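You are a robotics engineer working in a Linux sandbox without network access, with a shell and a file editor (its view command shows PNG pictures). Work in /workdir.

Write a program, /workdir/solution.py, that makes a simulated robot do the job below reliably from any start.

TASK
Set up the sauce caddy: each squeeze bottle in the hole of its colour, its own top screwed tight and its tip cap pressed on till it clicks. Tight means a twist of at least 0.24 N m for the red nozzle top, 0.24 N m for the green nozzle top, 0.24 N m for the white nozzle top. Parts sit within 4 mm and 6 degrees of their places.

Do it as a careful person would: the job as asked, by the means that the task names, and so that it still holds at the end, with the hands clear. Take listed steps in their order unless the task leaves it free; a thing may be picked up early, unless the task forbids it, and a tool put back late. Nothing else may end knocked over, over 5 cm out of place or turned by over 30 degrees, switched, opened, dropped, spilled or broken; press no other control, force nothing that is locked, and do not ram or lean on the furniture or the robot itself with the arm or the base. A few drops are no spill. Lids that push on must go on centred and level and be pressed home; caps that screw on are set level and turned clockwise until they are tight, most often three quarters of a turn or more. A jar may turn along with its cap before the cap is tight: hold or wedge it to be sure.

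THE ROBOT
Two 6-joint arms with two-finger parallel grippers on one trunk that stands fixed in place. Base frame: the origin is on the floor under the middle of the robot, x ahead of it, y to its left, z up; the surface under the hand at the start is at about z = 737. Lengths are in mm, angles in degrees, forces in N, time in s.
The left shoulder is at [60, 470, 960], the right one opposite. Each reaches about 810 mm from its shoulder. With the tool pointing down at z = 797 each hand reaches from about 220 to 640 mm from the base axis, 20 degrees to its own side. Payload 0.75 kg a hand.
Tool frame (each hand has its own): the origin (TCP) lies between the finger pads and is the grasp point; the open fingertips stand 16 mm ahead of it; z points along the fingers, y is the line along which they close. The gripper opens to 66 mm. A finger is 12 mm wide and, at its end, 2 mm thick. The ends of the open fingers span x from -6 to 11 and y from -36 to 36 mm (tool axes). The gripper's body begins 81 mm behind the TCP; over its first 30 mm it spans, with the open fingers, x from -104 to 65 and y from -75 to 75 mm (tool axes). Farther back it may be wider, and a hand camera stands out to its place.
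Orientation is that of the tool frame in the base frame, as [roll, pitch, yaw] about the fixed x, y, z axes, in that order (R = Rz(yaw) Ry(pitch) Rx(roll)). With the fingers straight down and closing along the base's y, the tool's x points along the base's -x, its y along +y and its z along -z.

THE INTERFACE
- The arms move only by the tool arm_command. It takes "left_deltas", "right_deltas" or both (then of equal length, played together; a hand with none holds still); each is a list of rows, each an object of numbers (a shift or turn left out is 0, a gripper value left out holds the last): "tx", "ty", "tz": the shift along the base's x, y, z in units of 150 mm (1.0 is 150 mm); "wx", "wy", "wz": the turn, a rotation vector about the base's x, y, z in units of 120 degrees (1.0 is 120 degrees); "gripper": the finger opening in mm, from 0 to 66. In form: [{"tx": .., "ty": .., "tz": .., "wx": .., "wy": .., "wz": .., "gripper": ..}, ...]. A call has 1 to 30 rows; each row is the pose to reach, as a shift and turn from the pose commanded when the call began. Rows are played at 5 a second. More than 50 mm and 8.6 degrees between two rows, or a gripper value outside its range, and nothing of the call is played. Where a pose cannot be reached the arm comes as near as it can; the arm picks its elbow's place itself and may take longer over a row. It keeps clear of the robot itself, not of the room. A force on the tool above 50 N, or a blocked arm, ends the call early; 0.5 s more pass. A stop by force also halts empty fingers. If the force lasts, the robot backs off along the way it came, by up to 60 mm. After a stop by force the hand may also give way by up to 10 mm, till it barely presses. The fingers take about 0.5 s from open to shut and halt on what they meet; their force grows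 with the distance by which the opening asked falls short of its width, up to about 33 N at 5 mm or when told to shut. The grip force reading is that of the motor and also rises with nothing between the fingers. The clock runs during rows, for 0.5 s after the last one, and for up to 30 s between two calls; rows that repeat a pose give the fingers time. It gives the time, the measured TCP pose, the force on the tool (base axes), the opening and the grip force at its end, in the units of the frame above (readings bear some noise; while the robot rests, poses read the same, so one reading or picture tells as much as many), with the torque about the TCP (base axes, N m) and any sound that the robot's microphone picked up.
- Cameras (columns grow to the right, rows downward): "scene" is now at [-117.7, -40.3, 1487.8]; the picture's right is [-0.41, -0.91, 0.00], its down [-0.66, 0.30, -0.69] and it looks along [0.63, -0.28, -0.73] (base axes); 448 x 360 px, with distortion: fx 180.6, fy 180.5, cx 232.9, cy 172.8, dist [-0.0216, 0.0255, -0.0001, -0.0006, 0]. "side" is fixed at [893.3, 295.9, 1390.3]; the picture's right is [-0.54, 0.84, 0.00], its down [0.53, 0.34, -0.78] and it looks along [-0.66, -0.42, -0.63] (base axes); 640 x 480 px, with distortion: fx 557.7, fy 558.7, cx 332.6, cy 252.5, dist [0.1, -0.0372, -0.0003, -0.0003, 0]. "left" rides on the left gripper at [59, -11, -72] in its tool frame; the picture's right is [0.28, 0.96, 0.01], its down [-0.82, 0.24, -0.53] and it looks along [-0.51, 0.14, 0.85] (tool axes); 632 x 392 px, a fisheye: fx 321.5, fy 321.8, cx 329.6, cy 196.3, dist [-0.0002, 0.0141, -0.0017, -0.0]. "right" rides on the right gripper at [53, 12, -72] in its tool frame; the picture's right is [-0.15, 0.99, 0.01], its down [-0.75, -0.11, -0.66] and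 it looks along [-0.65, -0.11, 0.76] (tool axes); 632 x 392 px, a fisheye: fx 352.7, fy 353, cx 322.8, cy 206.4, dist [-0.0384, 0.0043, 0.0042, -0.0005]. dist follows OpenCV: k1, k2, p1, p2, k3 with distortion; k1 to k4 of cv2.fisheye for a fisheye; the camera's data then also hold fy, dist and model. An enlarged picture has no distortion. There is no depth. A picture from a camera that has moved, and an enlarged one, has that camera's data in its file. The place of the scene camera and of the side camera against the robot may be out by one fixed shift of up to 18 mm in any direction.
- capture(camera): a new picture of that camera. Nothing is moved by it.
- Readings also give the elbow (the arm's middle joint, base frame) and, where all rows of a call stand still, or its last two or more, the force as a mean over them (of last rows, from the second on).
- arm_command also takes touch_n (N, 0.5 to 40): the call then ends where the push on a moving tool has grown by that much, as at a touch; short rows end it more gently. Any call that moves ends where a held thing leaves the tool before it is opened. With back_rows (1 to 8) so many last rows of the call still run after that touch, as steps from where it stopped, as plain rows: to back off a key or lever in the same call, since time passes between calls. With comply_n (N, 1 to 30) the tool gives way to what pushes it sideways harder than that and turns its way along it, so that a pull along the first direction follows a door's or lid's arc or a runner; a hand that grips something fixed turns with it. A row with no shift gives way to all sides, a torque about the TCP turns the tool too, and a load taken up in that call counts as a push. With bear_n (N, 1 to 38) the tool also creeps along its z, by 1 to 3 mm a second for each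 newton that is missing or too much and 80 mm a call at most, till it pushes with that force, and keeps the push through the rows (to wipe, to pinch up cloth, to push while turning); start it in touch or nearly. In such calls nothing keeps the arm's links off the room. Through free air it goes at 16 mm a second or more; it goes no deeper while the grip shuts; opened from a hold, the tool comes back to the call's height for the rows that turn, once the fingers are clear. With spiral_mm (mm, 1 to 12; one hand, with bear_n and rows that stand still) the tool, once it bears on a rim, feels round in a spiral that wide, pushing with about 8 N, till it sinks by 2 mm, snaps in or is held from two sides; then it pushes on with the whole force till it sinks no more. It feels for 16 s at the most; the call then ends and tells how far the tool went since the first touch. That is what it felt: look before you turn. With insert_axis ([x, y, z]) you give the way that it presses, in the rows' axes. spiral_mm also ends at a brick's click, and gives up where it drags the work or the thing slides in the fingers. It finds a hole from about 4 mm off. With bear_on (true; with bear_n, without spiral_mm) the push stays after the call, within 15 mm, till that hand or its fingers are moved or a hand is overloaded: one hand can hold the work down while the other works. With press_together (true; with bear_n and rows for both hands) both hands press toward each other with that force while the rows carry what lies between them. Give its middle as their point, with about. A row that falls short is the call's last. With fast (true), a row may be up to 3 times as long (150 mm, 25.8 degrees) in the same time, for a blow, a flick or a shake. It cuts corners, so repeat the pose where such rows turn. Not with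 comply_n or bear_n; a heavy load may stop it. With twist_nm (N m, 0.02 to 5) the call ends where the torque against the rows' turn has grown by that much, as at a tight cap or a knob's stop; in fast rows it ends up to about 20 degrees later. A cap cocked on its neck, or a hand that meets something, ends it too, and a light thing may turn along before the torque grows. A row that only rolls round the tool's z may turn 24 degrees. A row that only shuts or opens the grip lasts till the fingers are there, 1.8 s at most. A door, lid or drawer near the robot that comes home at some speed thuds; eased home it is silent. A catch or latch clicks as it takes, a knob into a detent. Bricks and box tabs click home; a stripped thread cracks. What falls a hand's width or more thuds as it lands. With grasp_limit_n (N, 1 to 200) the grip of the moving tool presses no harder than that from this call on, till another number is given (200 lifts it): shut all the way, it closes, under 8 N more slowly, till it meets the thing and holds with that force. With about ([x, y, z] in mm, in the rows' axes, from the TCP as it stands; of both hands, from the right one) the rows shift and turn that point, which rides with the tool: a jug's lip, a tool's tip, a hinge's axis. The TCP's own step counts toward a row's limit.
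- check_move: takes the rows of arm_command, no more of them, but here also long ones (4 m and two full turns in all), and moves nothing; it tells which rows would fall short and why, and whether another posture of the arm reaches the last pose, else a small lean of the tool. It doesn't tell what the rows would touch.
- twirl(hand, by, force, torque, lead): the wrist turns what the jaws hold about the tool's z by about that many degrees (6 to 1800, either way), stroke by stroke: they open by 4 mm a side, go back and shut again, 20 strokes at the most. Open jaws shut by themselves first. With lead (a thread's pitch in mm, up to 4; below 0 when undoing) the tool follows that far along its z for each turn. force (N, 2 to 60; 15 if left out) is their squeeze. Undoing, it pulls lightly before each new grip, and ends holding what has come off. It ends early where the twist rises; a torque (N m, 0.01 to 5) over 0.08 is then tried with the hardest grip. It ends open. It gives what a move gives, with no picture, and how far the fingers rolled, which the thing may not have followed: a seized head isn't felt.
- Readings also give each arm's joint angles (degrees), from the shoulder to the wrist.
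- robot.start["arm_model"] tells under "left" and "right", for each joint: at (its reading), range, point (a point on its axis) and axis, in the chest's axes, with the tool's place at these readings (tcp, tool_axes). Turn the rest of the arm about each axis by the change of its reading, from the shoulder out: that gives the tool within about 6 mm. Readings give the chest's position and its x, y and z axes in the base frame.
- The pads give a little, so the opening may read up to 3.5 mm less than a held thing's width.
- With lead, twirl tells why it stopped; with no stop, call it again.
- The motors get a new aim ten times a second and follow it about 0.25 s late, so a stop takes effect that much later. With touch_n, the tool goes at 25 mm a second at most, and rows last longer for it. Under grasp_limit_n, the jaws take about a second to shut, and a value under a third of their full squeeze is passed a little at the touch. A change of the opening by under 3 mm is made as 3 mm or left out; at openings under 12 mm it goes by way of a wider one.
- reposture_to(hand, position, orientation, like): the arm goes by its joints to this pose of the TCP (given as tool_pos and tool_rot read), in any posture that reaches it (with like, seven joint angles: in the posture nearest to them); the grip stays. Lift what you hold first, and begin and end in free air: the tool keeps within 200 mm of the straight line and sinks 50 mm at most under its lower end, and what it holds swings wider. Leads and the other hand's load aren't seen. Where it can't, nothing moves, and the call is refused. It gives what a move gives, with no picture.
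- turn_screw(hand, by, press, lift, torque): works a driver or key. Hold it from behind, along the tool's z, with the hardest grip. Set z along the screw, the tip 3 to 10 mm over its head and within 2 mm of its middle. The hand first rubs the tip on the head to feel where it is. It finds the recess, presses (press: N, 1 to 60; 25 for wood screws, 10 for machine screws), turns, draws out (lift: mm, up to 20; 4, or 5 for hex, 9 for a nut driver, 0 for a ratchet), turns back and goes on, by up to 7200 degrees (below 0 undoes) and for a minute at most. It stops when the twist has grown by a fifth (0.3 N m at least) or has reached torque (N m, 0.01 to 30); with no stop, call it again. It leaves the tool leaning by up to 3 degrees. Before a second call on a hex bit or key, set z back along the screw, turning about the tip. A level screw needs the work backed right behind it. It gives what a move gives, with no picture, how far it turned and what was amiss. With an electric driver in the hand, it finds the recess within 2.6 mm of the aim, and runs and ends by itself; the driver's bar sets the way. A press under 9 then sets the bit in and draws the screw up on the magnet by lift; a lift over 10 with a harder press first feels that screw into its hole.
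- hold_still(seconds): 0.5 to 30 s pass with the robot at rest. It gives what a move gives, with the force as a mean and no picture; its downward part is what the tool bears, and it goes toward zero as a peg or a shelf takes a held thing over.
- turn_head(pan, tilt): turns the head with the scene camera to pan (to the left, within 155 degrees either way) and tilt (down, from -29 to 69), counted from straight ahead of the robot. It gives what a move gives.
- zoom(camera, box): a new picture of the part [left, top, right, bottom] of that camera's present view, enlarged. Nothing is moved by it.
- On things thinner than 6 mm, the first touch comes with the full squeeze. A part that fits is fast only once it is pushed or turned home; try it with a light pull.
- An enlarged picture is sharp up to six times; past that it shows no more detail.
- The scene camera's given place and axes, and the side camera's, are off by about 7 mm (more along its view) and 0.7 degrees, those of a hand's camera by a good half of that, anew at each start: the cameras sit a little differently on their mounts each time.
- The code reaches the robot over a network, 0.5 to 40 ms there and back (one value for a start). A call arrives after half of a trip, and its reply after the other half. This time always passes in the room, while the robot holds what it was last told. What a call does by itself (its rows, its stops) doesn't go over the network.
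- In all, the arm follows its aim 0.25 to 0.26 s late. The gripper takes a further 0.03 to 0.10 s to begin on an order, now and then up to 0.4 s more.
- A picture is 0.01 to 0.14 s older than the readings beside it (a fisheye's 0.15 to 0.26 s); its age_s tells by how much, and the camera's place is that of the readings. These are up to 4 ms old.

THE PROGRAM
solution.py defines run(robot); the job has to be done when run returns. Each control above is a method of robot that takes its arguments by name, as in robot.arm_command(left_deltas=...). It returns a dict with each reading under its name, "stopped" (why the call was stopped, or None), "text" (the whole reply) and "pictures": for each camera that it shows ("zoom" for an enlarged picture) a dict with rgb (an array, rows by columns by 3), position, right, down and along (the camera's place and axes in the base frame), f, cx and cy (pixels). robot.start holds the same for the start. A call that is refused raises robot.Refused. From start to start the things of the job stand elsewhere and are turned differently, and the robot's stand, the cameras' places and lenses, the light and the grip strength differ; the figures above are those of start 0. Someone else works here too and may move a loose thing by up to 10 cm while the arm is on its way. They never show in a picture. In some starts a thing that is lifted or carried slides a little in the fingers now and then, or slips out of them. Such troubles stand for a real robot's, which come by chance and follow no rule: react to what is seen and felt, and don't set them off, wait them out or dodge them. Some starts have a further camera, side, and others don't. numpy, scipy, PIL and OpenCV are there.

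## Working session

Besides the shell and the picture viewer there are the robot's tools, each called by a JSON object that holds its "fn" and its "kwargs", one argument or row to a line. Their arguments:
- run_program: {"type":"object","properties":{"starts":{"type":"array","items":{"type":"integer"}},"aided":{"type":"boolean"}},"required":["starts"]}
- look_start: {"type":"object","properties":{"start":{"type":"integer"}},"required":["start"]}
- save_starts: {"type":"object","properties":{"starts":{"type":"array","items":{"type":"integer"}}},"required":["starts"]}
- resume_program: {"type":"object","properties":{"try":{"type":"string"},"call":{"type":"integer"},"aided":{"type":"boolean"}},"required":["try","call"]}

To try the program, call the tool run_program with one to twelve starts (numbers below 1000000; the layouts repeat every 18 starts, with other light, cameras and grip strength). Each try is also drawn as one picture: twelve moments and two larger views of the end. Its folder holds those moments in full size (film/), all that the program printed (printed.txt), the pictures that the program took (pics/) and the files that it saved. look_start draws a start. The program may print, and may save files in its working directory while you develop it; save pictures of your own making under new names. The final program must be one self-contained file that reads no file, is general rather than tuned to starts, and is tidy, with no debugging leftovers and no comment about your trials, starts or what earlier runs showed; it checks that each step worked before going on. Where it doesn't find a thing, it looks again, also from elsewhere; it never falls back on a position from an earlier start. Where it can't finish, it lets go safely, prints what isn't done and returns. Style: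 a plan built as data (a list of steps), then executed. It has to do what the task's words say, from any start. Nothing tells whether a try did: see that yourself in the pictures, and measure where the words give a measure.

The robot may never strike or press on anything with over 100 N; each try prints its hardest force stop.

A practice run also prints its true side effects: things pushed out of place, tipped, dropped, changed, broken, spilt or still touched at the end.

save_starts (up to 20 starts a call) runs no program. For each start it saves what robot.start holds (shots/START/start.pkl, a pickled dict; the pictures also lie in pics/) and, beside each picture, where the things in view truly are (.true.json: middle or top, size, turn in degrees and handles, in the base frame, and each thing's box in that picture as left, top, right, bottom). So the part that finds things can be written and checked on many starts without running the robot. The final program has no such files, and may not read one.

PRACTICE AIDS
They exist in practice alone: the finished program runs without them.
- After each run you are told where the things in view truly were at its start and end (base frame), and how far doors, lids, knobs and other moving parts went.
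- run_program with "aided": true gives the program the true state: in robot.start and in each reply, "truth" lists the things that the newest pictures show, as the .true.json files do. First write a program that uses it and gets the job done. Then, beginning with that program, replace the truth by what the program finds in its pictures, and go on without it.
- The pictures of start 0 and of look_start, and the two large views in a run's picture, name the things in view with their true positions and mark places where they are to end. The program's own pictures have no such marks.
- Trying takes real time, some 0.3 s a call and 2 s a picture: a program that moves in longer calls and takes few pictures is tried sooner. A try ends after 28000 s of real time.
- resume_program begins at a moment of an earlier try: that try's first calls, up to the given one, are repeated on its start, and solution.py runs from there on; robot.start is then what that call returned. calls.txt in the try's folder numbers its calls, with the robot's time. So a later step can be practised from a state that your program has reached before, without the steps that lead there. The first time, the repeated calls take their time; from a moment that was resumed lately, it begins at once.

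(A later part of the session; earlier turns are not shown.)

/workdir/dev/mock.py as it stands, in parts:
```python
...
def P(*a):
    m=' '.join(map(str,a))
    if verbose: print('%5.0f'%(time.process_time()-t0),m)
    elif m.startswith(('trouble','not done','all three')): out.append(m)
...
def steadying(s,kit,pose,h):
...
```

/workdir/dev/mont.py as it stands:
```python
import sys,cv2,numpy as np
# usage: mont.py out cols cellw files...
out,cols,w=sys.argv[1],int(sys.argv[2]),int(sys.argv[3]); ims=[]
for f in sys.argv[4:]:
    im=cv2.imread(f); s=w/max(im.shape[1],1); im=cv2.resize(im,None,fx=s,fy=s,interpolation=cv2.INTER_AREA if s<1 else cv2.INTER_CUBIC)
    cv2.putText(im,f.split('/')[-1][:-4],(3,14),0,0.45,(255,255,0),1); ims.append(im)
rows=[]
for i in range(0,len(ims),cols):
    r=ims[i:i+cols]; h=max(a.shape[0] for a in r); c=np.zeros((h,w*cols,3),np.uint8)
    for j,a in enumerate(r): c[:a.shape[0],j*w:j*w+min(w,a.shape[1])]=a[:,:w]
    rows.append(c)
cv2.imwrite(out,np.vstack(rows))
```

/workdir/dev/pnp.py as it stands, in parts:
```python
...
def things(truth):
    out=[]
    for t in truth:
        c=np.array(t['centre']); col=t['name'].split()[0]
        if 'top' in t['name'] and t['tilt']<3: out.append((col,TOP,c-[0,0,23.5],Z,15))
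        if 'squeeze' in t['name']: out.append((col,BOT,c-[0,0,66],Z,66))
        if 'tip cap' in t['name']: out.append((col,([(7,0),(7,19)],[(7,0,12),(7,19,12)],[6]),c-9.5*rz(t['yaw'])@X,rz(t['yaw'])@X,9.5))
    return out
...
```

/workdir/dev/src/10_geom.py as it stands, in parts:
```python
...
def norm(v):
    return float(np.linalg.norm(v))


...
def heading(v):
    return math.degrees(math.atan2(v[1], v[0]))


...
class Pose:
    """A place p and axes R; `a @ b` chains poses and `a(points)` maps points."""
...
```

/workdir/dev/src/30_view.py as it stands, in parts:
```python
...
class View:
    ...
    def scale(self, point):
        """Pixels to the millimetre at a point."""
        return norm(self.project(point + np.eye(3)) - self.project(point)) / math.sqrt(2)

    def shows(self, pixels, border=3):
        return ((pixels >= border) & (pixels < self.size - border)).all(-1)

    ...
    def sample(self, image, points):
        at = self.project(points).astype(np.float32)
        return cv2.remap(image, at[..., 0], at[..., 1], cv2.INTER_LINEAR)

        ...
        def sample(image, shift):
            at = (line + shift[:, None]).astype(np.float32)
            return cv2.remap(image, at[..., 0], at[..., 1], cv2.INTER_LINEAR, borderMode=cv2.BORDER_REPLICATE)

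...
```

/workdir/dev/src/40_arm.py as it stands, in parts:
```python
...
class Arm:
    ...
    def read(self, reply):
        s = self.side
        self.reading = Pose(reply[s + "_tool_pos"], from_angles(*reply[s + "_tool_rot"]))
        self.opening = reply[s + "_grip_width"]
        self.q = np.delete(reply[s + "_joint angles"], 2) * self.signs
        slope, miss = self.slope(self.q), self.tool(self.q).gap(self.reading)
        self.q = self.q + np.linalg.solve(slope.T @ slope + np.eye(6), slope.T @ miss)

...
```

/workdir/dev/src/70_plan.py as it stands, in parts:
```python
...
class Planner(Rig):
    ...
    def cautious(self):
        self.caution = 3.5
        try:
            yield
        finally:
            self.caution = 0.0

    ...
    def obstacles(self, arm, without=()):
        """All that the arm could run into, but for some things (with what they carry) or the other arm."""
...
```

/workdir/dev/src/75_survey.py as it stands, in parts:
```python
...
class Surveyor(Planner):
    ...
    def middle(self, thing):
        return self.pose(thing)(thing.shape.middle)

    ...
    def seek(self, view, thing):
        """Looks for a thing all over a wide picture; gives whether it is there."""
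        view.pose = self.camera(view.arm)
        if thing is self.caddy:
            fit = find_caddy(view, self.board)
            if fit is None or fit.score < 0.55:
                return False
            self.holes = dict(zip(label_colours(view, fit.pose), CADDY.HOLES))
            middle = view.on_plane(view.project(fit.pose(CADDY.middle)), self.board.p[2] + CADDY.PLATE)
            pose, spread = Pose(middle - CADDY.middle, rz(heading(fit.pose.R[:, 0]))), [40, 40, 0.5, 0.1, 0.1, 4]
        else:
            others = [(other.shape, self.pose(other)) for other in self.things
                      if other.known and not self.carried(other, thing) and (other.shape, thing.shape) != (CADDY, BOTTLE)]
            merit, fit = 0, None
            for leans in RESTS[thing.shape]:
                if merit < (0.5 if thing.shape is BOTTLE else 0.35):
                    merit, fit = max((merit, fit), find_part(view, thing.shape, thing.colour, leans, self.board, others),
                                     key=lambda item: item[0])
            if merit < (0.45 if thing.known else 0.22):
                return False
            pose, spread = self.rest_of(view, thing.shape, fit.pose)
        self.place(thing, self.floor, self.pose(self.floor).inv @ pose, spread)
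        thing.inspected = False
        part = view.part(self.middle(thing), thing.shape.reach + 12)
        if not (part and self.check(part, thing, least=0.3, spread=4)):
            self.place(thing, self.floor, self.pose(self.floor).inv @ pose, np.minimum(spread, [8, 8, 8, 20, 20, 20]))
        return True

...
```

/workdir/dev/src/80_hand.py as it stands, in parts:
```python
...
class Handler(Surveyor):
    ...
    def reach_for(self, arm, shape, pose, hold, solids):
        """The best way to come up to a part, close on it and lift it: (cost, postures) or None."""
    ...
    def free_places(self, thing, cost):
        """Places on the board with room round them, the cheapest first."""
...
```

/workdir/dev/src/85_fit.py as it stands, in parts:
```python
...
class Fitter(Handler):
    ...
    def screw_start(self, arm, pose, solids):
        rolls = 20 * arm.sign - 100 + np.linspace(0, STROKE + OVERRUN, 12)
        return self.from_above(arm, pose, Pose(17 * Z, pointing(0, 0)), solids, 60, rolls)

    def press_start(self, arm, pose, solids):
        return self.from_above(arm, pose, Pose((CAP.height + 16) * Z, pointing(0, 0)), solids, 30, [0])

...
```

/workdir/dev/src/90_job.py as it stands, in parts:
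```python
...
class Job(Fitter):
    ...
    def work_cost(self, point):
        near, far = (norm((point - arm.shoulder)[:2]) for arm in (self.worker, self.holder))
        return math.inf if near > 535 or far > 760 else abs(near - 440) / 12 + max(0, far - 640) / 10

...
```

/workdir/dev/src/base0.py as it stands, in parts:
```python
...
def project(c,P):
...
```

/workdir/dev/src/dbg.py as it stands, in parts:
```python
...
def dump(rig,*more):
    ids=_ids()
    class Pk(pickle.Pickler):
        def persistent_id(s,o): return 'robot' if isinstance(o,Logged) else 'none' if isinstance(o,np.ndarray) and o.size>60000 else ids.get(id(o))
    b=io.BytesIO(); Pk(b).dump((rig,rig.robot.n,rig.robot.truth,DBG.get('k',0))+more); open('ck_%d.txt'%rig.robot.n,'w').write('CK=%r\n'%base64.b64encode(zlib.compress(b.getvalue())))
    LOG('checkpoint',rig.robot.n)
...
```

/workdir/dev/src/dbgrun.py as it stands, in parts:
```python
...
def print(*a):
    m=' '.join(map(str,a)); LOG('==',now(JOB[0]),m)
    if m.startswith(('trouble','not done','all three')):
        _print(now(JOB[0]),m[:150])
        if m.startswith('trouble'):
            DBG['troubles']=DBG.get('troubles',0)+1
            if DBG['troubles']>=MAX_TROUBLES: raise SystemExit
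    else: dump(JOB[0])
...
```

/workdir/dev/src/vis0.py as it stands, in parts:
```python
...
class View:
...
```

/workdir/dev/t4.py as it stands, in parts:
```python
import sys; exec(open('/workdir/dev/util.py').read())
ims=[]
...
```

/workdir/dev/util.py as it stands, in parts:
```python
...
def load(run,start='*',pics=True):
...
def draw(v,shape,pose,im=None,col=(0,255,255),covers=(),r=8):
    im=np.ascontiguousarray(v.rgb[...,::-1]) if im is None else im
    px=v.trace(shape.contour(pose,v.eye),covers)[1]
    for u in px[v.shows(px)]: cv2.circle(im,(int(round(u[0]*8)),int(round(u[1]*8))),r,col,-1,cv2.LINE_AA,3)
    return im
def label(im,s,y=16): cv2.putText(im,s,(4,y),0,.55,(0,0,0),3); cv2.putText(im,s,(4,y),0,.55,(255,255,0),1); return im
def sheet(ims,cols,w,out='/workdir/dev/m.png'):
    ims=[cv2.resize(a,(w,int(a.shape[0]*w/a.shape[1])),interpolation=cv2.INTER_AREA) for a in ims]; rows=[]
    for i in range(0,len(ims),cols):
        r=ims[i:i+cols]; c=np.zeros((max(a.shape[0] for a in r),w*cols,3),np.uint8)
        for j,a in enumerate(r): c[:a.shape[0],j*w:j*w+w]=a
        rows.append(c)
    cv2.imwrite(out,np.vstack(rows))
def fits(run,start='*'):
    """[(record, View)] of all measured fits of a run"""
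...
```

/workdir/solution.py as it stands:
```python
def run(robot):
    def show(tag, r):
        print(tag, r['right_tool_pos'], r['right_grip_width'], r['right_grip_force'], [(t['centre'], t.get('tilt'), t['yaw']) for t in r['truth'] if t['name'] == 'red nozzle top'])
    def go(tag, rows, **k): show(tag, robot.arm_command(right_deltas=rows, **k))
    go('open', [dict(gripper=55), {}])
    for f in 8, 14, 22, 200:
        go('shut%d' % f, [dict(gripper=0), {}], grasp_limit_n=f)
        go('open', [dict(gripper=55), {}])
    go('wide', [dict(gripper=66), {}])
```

```bash
cd /workdir; cat > dev/h_map.py <<'E'
# HOOK for mock: map of work places
def stage(job,kit):
    import cv2
    im=np.full((700,1100,3),255,np.uint8); px=lambda p:(int(550-p[1]),int(750-p[0]))
    def poly(P,lo,hi,col): cv2.polylines(im,[np.array([px(P([x,y,0])) for x,y in((lo[0],lo[1]),(hi[0],lo[1]),(hi[0],hi[1]),(lo[0],hi[1]))])],True,col,1)
    poly(job.board,-BOARD,BOARD,(0,180,180)); poly(job.pose(job.caddy),(-140,-52),(140,52),(0,60,120)); poly(Pose(),(-260,-620),(186,620),(0,0,0))
    C=dict(red=(0,0,255),green=(0,160,0),white=(150,150,150))
    for t in job.things[1:]: cv2.circle(im,px(job.middle(t)),int(t.shape.radius),C[t.colour],2)
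    for t in job.things[4:]: t.known=False
    job.loose=lambda k:[]
    cnt=collections.Counter()
    with job.cautious():
      for point in job.free_places(kit.bottle,lambda p:0 if norm((p-job.worker.shoulder)[:2])<580 else math.inf):
        pose=Pose(point,job.board.R); solids=job.obstacles(job.holder,[kit.bottle,job.worker])
        free=[job.reach_for(job.holder,BOTTLE,pose,h,[]) for c,h in STEADYING[:2]]
        if job.screw_start(job.worker,pose+119*Z,[]) is None: r='w'
        elif job.press_start(job.worker,pose+156*Z,[]) is None: r='p'
        elif not any(free): r='h'
        elif not any(job.reach_for(job.holder,BOTTLE,pose,h,solids[:4]) for c,h in STEADYING[:2]): r='s'
        elif not any(job.reach_for(job.holder,BOTTLE,pose,h,solids) for c,h in STEADYING[:2]): r='t'
        elif not job.steadying(kit,pose): r='x'
        else: r='O' if job.work_cost(point)<math.inf else 'o'
        cnt[r]+=1; cv2.putText(im,r,px(point),0,.4,(255,0,0) if r in 'oO' else (0,0,0),1)
    cv2.putText(im,str(s)+' '+kit.bottle.name,(10,30),0,1,(0,0,0),2); cv2.imwrite(f'/tmp/map{s}.png',im); print(s,cnt); raise SystemExit
Job.stage=stage; Job.prepare_parts=lambda s,k:[setattr(p,'inspected',True) for p in k]
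E
export OMP_NUM_THREADS=1 OPENBLAS_NUM_THREADS=1; for s in 3 4 6 17; do echo $s; done | xargs -P2 -I{} sh -c "HOOK=dev/h_map.py python3 dev/mock.py {}"; python3 dev/mont.py dev/m.png 2 900 /tmp/map3.png /tmp/map4.png /tmp/map6.png /tmp/map17.png
```

```text
3 Counter({'h': 108, 't': 21, 'p': 6, 'w': 1})
6 Counter({'h': 64, 't': 30, 'p': 10, 'x': 6, 'O': 3, 'w': 1})
17 Counter({'h': 115, 't': 21, 's': 1})
4 Counter({'h': 75, 'x': 26, 'p': 16, 'O': 11, 't': 9, 'o': 3, 'w': 2})
```

View /workdir/dev/m.png

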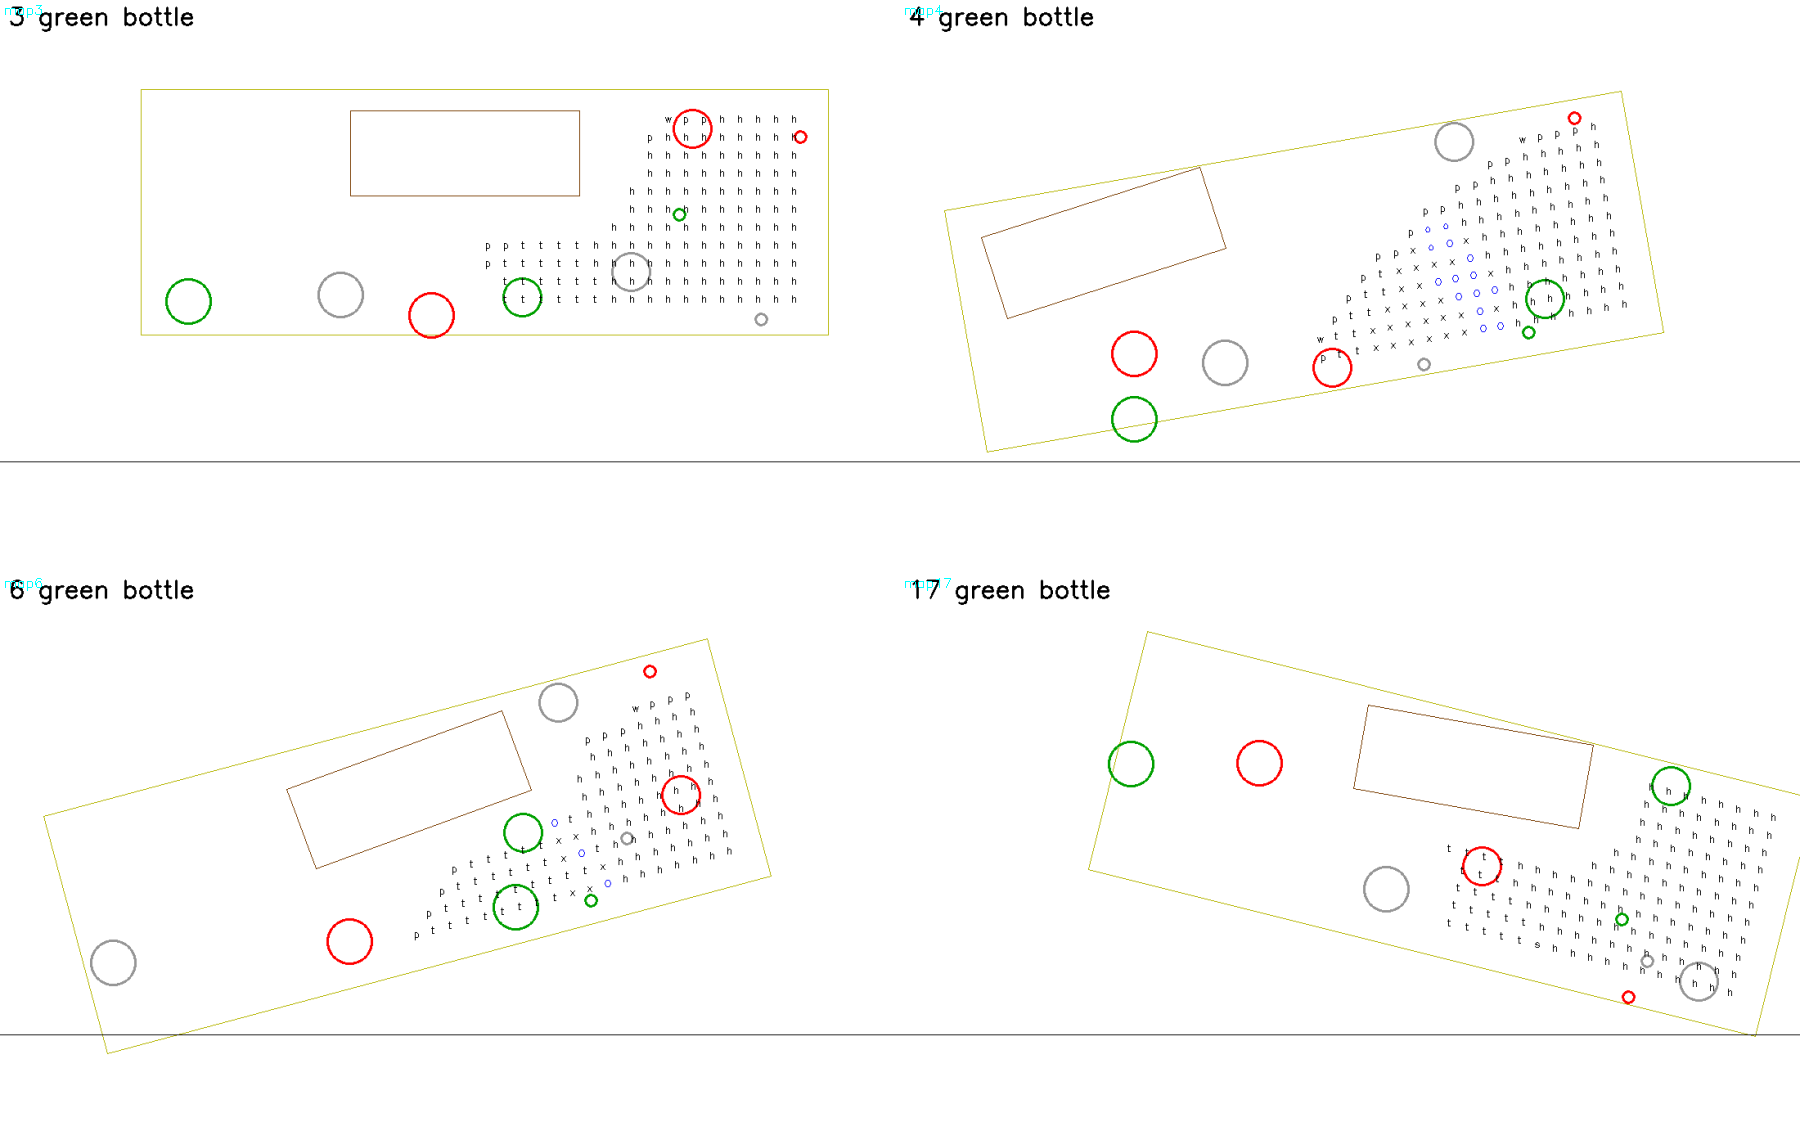

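```bash
cd /workdir; cat dev/util.py; cat dev/replay.py | head -40; ls runs | tail -20
```

```text
import pickle,sys,glob,time,os
from scipy.optimize import least_squares
for _f in sorted(glob.glob('/workdir/dev/src/[1-8][0-9]_*.py')): exec(compile(open(_f).read(),_f,'exec'))
np.set_printoptions(precision=2,suppress=True,linewidth=200)
def load(run,start='*',pics=True):
    d=glob.glob(f'/workdir/runs/{int(run):03d}_start{start}')[0]; out=[]
    with open(d+'/log.pkl','rb') as f:
        while True:
            try: n,kw,r=pickle.load(f)
            except EOFError: break
            if pics:
                for p in r.get('pictures',{}).values(): p['rgb']=cv2.imdecode(p['rgb'],1)[...,::-1].copy()
            out.append((n,kw,r))
    return out
SG={'left':np.array([-1,1,1,-1,1,-1.]),'right':np.ones(6)}
def rpose(st,h): return Pose(st[h+'_tool_pos'],from_angles(*st[h+'_tool_rot']))
def rq(st,h): return np.delete(np.array(st[h+'_joint angles']),2)*SG[h]
def tpose(truth,name):
    t=next(t for t in truth if t['name']==name); c=np.array(t['centre'])
    return Pose(c-[0,0,t['size'][2]/2],rz(t['yaw']))
def draw(v,shape,pose,im=None,col=(0,255,255),covers=(),r=8):
    im=np.ascontiguousarray(v.rgb[...,::-1]) if im is None else im
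    px=v.trace(shape.contour(pose,v.eye),covers)[1]
    for u in px[v.shows(px)]: cv2.circle(im,(int(round(u[0]*8)),int(round(u[1]*8))),r,col,-1,cv2.LINE_AA,3)
    return im
def label(im,s,y=16): cv2.putText(im,s,(4,y),0,.55,(0,0,0),3); cv2.putText(im,s,(4,y),0,.55,(255,255,0),1); return im
def sheet(ims,cols,w,out='/workdir/dev/m.png'):
    ims=[cv2.resize(a,(w,int(a.shape[0]*w/a.shape[1])),interpolation=cv2.INTER_AREA) for a in ims]; rows=[]
    for i in range(0,len(ims),cols):
        r=ims[i:i+cols]; c=np.zeros((max(a.shape[0] for a in r),w*cols,3),np.uint8)
        for j,a in enumerate(r): c[:a.shape[0],j*w:j*w+w]=a
        rows.append(c)
    cv2.imwrite(out,np.vstack(rows))
def fits(run,start='*'):
    """[(record, View)] of all measured fits of a run"""
    d=glob.glob(f'/workdir/runs/{int(run):03d}_start{start}')[0]; L=load(run,start); out=[]
    with open(d+'/fits.pkl','rb') as f:
        while True:
            try: out.append(pickle.load(f))
            except EOFError: break
    pics=[i for i,(n,kw,r) in enumerate(L) if n in('zoom','capture')]
    first=min(r['n'] for r in out); calls=[l.split() for l in open(d+'/calls.txt')]; off=len(calls)-(len(L)-1)
    res=[]
    for r in out:
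        i=r.get('pn',r['n'])-off; P=L[i][2].get('pictures')
        if P: res.append((r,View(list(P.values())[0],Pose(*r['cam'])),L[i][2]))
    return res
"""python3 dev/replay.py RUN START : replays a run's replies into the present solution.py (in /tmp/replay) while the calls agree in name"""
import sys,os,glob,pickle,cv2
d=glob.glob(f'/workdir/runs/{int(sys.argv[1]):03d}_start{sys.argv[2]}')[0]; src=open('/workdir/solution.py').read()
os.makedirs('/tmp/replay',exist_ok=True); os.chdir('/tmp/replay'); [os.remove(f) for f in glob.glob('*')]
fh=open(d+'/log.pkl','rb')
def nxt(name):
    try: n,kw,r=pickle.load(fh)
    except EOFError: print('end of log at',name); os._exit(0)
    if n!=name: print('diverged',n,name); os._exit(0)
    for p in r.get('pictures',{}).values(): p['rgb']=cv2.imdecode(p['rgb'],1)[...,::-1].copy()
    return r
class R:
    class Refused(Exception): pass
    def __init__(s): s.start=nxt('start')
    def __getattr__(s,n): return lambda **kw: nxt(n)
G={'__name__':'sol'}; exec(compile(src,'solution.py','exec'),G); G['run'](R())
024_start0
024_start10
024_start11
024_start12
024_start15
024_start17
024_start2
024_start3
025_start10
026_start10
027_start10
028_start11
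029_start0
029_start1
029_start11
029_start2
029_start5
029_start7
030_start5
031_start5
```

```bash
cd /workdir; cat > /tmp/a.py <<'E'
exec(open('/workdir/dev/util.py').read())
ims=[]
for s in (1,2):
    F=fits(29,s)
    for r,v,rep in F:
        if r['shape']=='BOTTLE' and r['ok']:
            P=Pose(*r['fit']); e=P.inv(v.eye); el=math.degrees(math.atan2(e[2]-110,norm(e[:2])))
            sh=v.shows(v.project(P([0,0,112])),30)
            t=[t for t in rep.get('truth',[]) if t['name']==r['name'].replace(' ',' squeeze ')]
            print(s,r['k'],r['name'],'eye',e.round(),'el %.0f'%el,sh,'sc %.1f'%v.scale(P([0,0,112])),'%.2f'%r['score'],'dz %.1f'%(P([0,0,66])[2]-Pose(*r['guess'])([0,0,66])[2]))
            if sh and v.scale(P([0,0,112]))>2.3:
                part=v.part(P([0,0,112]),42); k=600/part.size[0]
                big=View(dict(part.picture,rgb=cv2.resize(part.rgb,None,fx=k,fy=k,interpolation=cv2.INTER_CUBIC),f=part.focal[0]*k,fy=part.focal[1]*k,cx=(part.centre[0]+.5)*k-.5,cy=(part.centre[1]+.5)*k-.5),part.pose)
                ims.append((el,label(draw(big,BOTTLE,P),'%d v%d el%.0f'%(s,r['k'],el))))
ims.sort(key=lambda x:x[0]); idx=np.linspace(0,len(ims)-1,9).astype(int)
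sheet([ims[i][1] for i in idx],3,560)
E
python3 /tmp/a.py | head -70
```

```text
1 2 red bottle eye [705.   9. 741.] el 42 True sc 1.0 0.75 dz -3.1
1 3 green bottle eye [793.  90. 743.] el 38 True sc 0.9 0.76 dz -4.1
1 4 white bottle eye [267. 446. 734.] el 50 True sc 1.0 0.64 dz -3.3
1 20 red bottle eye [697. 102. 741.] el 42 True sc 1.0 0.77 dz -1.8
1 21 green bottle eye [798.  93. 743.] el 38 True sc 0.9 0.77 dz -4.8
1 22 white bottle eye [267. 443. 735.] el 50 False sc 1.0 0.63 dz -1.8
1 34 red bottle eye [704.   5. 741.] el 42 True sc 1.0 0.77 dz -1.4
1 35 green bottle eye [798.  95. 743.] el 38 True sc 0.9 0.77 dz -3.3
1 36 white bottle eye [266. 444. 735.] el 50 False sc 1.0 0.63 dz -1.6
1 52 green bottle eye [ 37. -17. 227.] el 71 True sc 3.7 0.71 dz 3.3
1 53 green bottle eye [  4. -18. 180.] el 76 True sc 4.8 0.64 dz 1.1
1 54 green bottle eye [  5. -15. 181.] el 77 True sc 4.8 0.85 dz -0.1
1 55 green bottle eye [ -6. -29. 235.] el 77 True sc 3.5 0.79 dz -0.9
1 56 green bottle eye [ -34. -121.   54.] el -24 True sc 2.5 0.85 dz -2.2
1 57 green bottle eye [-12. -75.  38.] el -43 True sc 3.2 0.87 dz 0.1
1 61 green bottle eye [ 22. -41. 248.] el 71 True sc 3.9 0.81 dz -0.7
1 63 green bottle eye [ 24. -39. 223.] el 68 True sc 4.1 0.81 dz 0.1
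1 66 green bottle eye [ 23. -42. 219.] el 66 True sc 4.1 0.82 dz 0.2
1 68 green bottle eye [ 38. -31. 259.] el 72 True sc 4.1 0.86 dz -0.6
1 88 green bottle eye [ -22. -120.   60.] el -22 True sc 2.6 0.80 dz -3.5
1 89 green bottle eye [  35. -109.  176.] el 30 True sc 3.2 0.73 dz -1.8
1 90 green bottle eye [ 34. -75. 121.] el 7 True sc 4.1 0.67 dz 0.7
1 91 green bottle eye [ 34. -75. 121.] el 7 True sc 4.1 0.73 dz -0.0
1 92 green bottle eye [ 30. -77. 121.] el 8 True sc 4.1 0.69 dz -0.0
1 94 green bottle eye [ 32. -76. 120.] el 7 True sc 4.1 0.70 dz 0.1
1 96 green bottle eye [ 34. -75. 122.] el 8 True sc 4.1 0.74 dz -0.0
1 97 green bottle eye [  30. -104.  179.] el 33 True sc 2.7 0.72 dz -1.2
1 101 red bottle eye [-42.  24. 228.] el 68 True sc 3.9 0.64 dz 0.9
1 102 red bottle eye [  2.  18. 181.] el 76 True sc 4.8 0.66 dz 0.2
1 103 red bottle eye [  5.  17. 181.] el 76 True sc 4.8 0.68 dz -0.1
1 104 red bottle eye [ 26. -30. 233.] el 72 True sc 3.5 0.80 dz -0.8
1 105 red bottle eye [119.  31.  47.] el -27 True sc 2.4 0.84 dz -1.9
1 106 red bottle eye [68. 22. 32.] el -47 True sc 3.2 0.84 dz -1.4
1 110 red bottle eye [-20.  41. 248.] el 72 True sc 4.1 0.82 dz 0.7
1 112 red bottle eye [-19.  42. 227.] el 68 True sc 4.0 0.82 dz -1.2
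1 114 red bottle eye [-23.  38. 272.] el 75 True sc 4.1 0.85 dz -0.5
1 134 red bottle eye [ -53. -105.   43.] el -30 True sc 2.5 0.85 dz -1.0
1 135 red bottle eye [-105.  -56.  168.] el 26 True sc 2.6 0.75 dz -1.0
1 136 red bottle eye [-72. -39. 118.] el 5 True sc 4.2 0.66 dz -0.1
1 137 red bottle eye [-73. -32. 119.] el 7 True sc 4.3 0.73 dz 0.0
1 138 red bottle eye [-72. -35. 119.] el 6 True sc 4.2 0.72 dz 0.1
1 140 red bottle eye [-69. -40. 119.] el 7 True sc 4.3 0.76 dz 0.0
1 142 red bottle eye [-71. -38. 119.] el 6 True sc 4.3 0.76 dz -0.0
1 143 red bottle eye [-103.  -47.  166.] el 26 True sc 2.7 0.70 dz -0.9
1 148 white bottle eye [  9.  37. 234.] el 73 True sc 3.9 0.72 dz 0.2
2 2 red bottle eye [461.  94. 735.] el 53 True sc 1.1 0.71 dz -2.7
2 3 green bottle eye [438.  29. 735.] el 55 False sc 1.0 0.73 dz -1.8
2 4 white bottle eye [629. 402. 740.] el 40 True sc 0.9 0.63 dz -2.5
2 20 red bottle eye [460. 104. 736.] el 53 True sc 1.1 0.71 dz -1.8
2 21 green bottle eye [435.  62. 735.] el 55 False sc 1.1 0.71 dz -1.2
2 22 white bottle eye [602. 441. 740.] el 40 True sc 1.0 0.62 dz -2.3
2 35 green bottle eye [111.  10. 169.] el 28 True sc 2.7 0.73 dz 0.1
2 36 green bottle eye [ 78.   8. 115.] el 4 True sc 4.2 0.68 dz 1.5
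2 37 green bottle eye [ 73.  26. 117.] el 5 True sc 4.3 0.72 dz 0.1
2 38 green bottle eye [-65. -90. 170.] el 28 True sc 2.7 0.72 dz -2.7
2 39 green bottle eye [-123.   -9.   47.] el -27 True sc 2.3 0.82 dz 0.7
2 40 green bottle eye [-74. -10.  34.] el -46 True sc 3.0 0.86 dz -0.9
2 44 red bottle eye [460. 105. 736.] el 53 True sc 1.1 0.71 dz -1.0
2 45 green bottle eye [162. 535. 731.] el 48 False sc 1.0 0.72 dz -2.7
2 46 white bottle eye [602. 441. 740.] el 40 True sc 1.0 0.62 dz -1.7
2 54 green bottle eye [-30. -26. 234.] el 72 True sc 4.1 0.80 dz -3.1
2 55 green bottle eye [  3. -16. 178.] el 77 True sc 4.9 0.83 dz 1.2
2 56 green bottle eye [  1. -16. 178.] el 77 True sc 4.9 0.82 dz 0.0
2 57 green bottle eye [ 33. -17. 229.] el 73 True sc 2.7 0.68 dz -0.4
2 58 green bottle eye [-79.  96.  43.] el -28 True sc 2.3 0.83 dz 0.8
2 59 green bottle eye [-53.  55.  33.] el -45 True sc 2.9 0.86 dz -0.8
2 63 green bottle eye [-23. -38. 245.] el 72 True sc 4.3 0.83 dz 0.4
2 65 green bottle eye [-24. -39. 223.] el 68 True sc 4.3 0.84 dz 0.3
2 70 red bottle eye [460. 106. 736.] el 53 True sc 1.1 0.71 dz -0.7
2 71 green bottle eye [-127.  545.  734.] el 48 False sc 1.0 0.74 dz -2.5
```

View /workdir/dev/m.png

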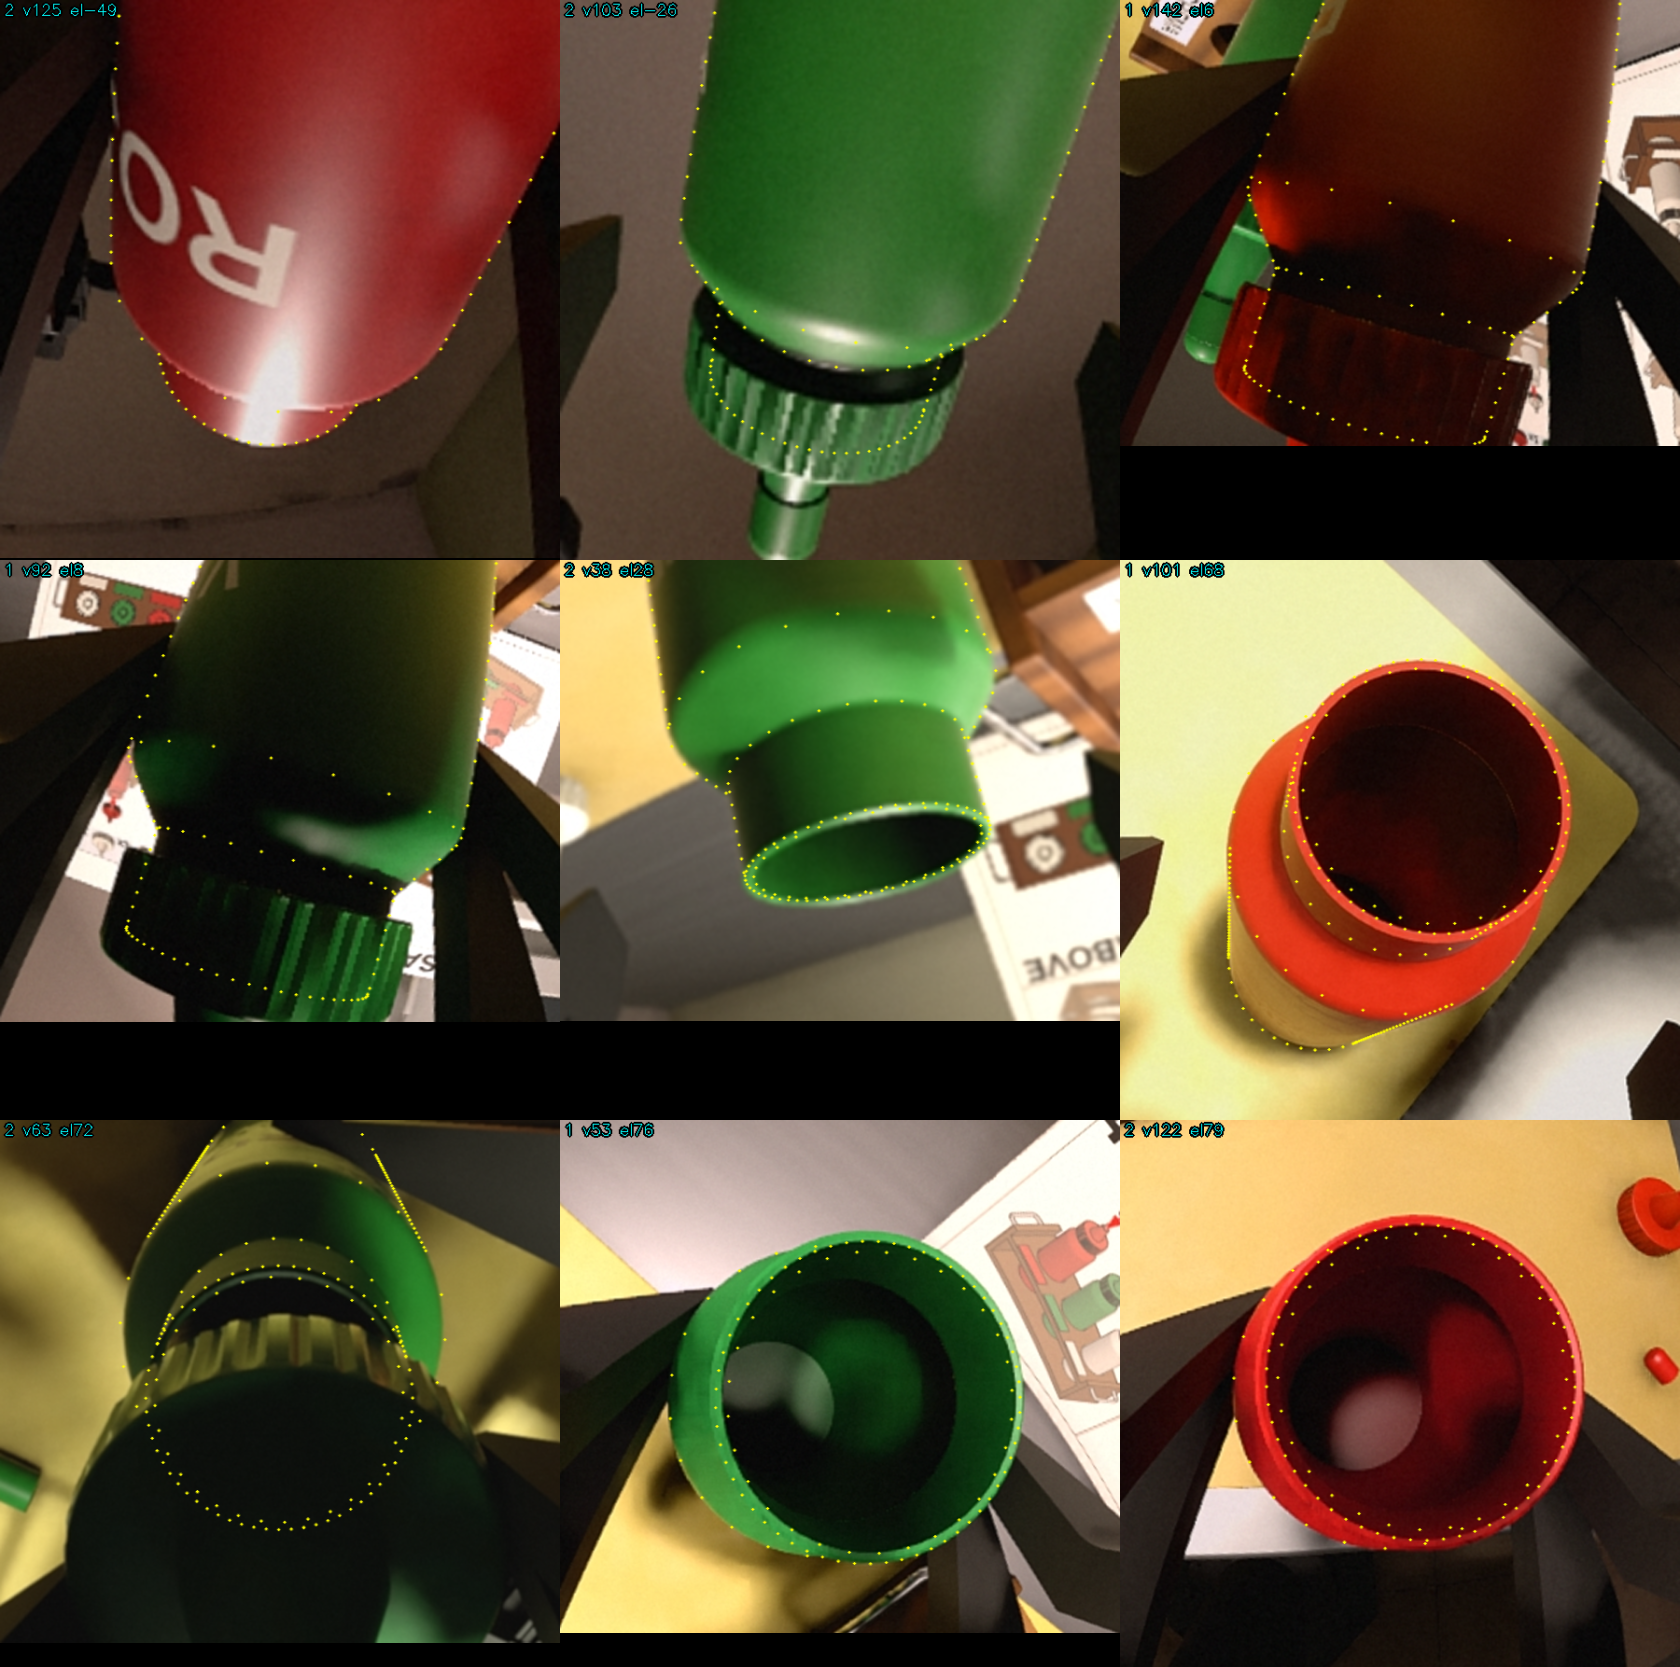

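```bash
cd /workdir; cat > /tmp/a.py <<'E'
exec(open('/workdir/dev/util.py').read())
D=[]
for s in (0,1,2,5,7,11):
    for r,v,rep in fits(29,s):
        if r['shape'] and norm(v.eye-r['fit'][0])<450: D.append((s,r,v.picture,rep.get('truth')))
pickle.dump(D,open('/tmp/D29.pkl','wb')); print(len(D))
E
python3 /tmp/a.py; cat > /tmp/b.py <<'E'
exec(open('/workdir/dev/util.py').read())
D=pickle.load(open('/tmp/D29.pkl','rb')); ims=[]
for s,r,pic,tr in D:
    if r['shape']=='BOTTLE' and r['ok']:
        v=View(pic,Pose(*r['cam'])); P=Pose(*r['fit']); e=P.inv(v.eye); el=math.degrees(math.atan2(e[2]-110,norm(e[:2])))
        if abs(el)<10:
            for side in (1,-1):
                phi=heading(e)+side*math.degrees(math.acos(24/norm(e[:2])))
                rr,hh=np.meshgrid(np.arange(14,32,.08),np.arange(136,94,-.08))
                im=v.sample(v.rgb,P(np.dstack([rr,0*rr,hh])@rz(phi).T)); im=np.ascontiguousarray((255*(im/255.)**.55).astype(np.uint8)[...,::-1])
                for r_,h_ in zip(BOTTLE.r,BOTTLE.h): cv2.circle(im,(int((r_-14)/.08),int((136-h_)/.08)),2,(0,255,255),-1)
                ims.append((im.mean(),label(im,'%d v%d'%(s,r['k']))))
ims.sort(key=lambda x:-x[0]); print(len(ims)); sheet([i[1] for i in ims[:48:3]],8,225)
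E
python3 /tmp/b.py
```

```text
457
80
```

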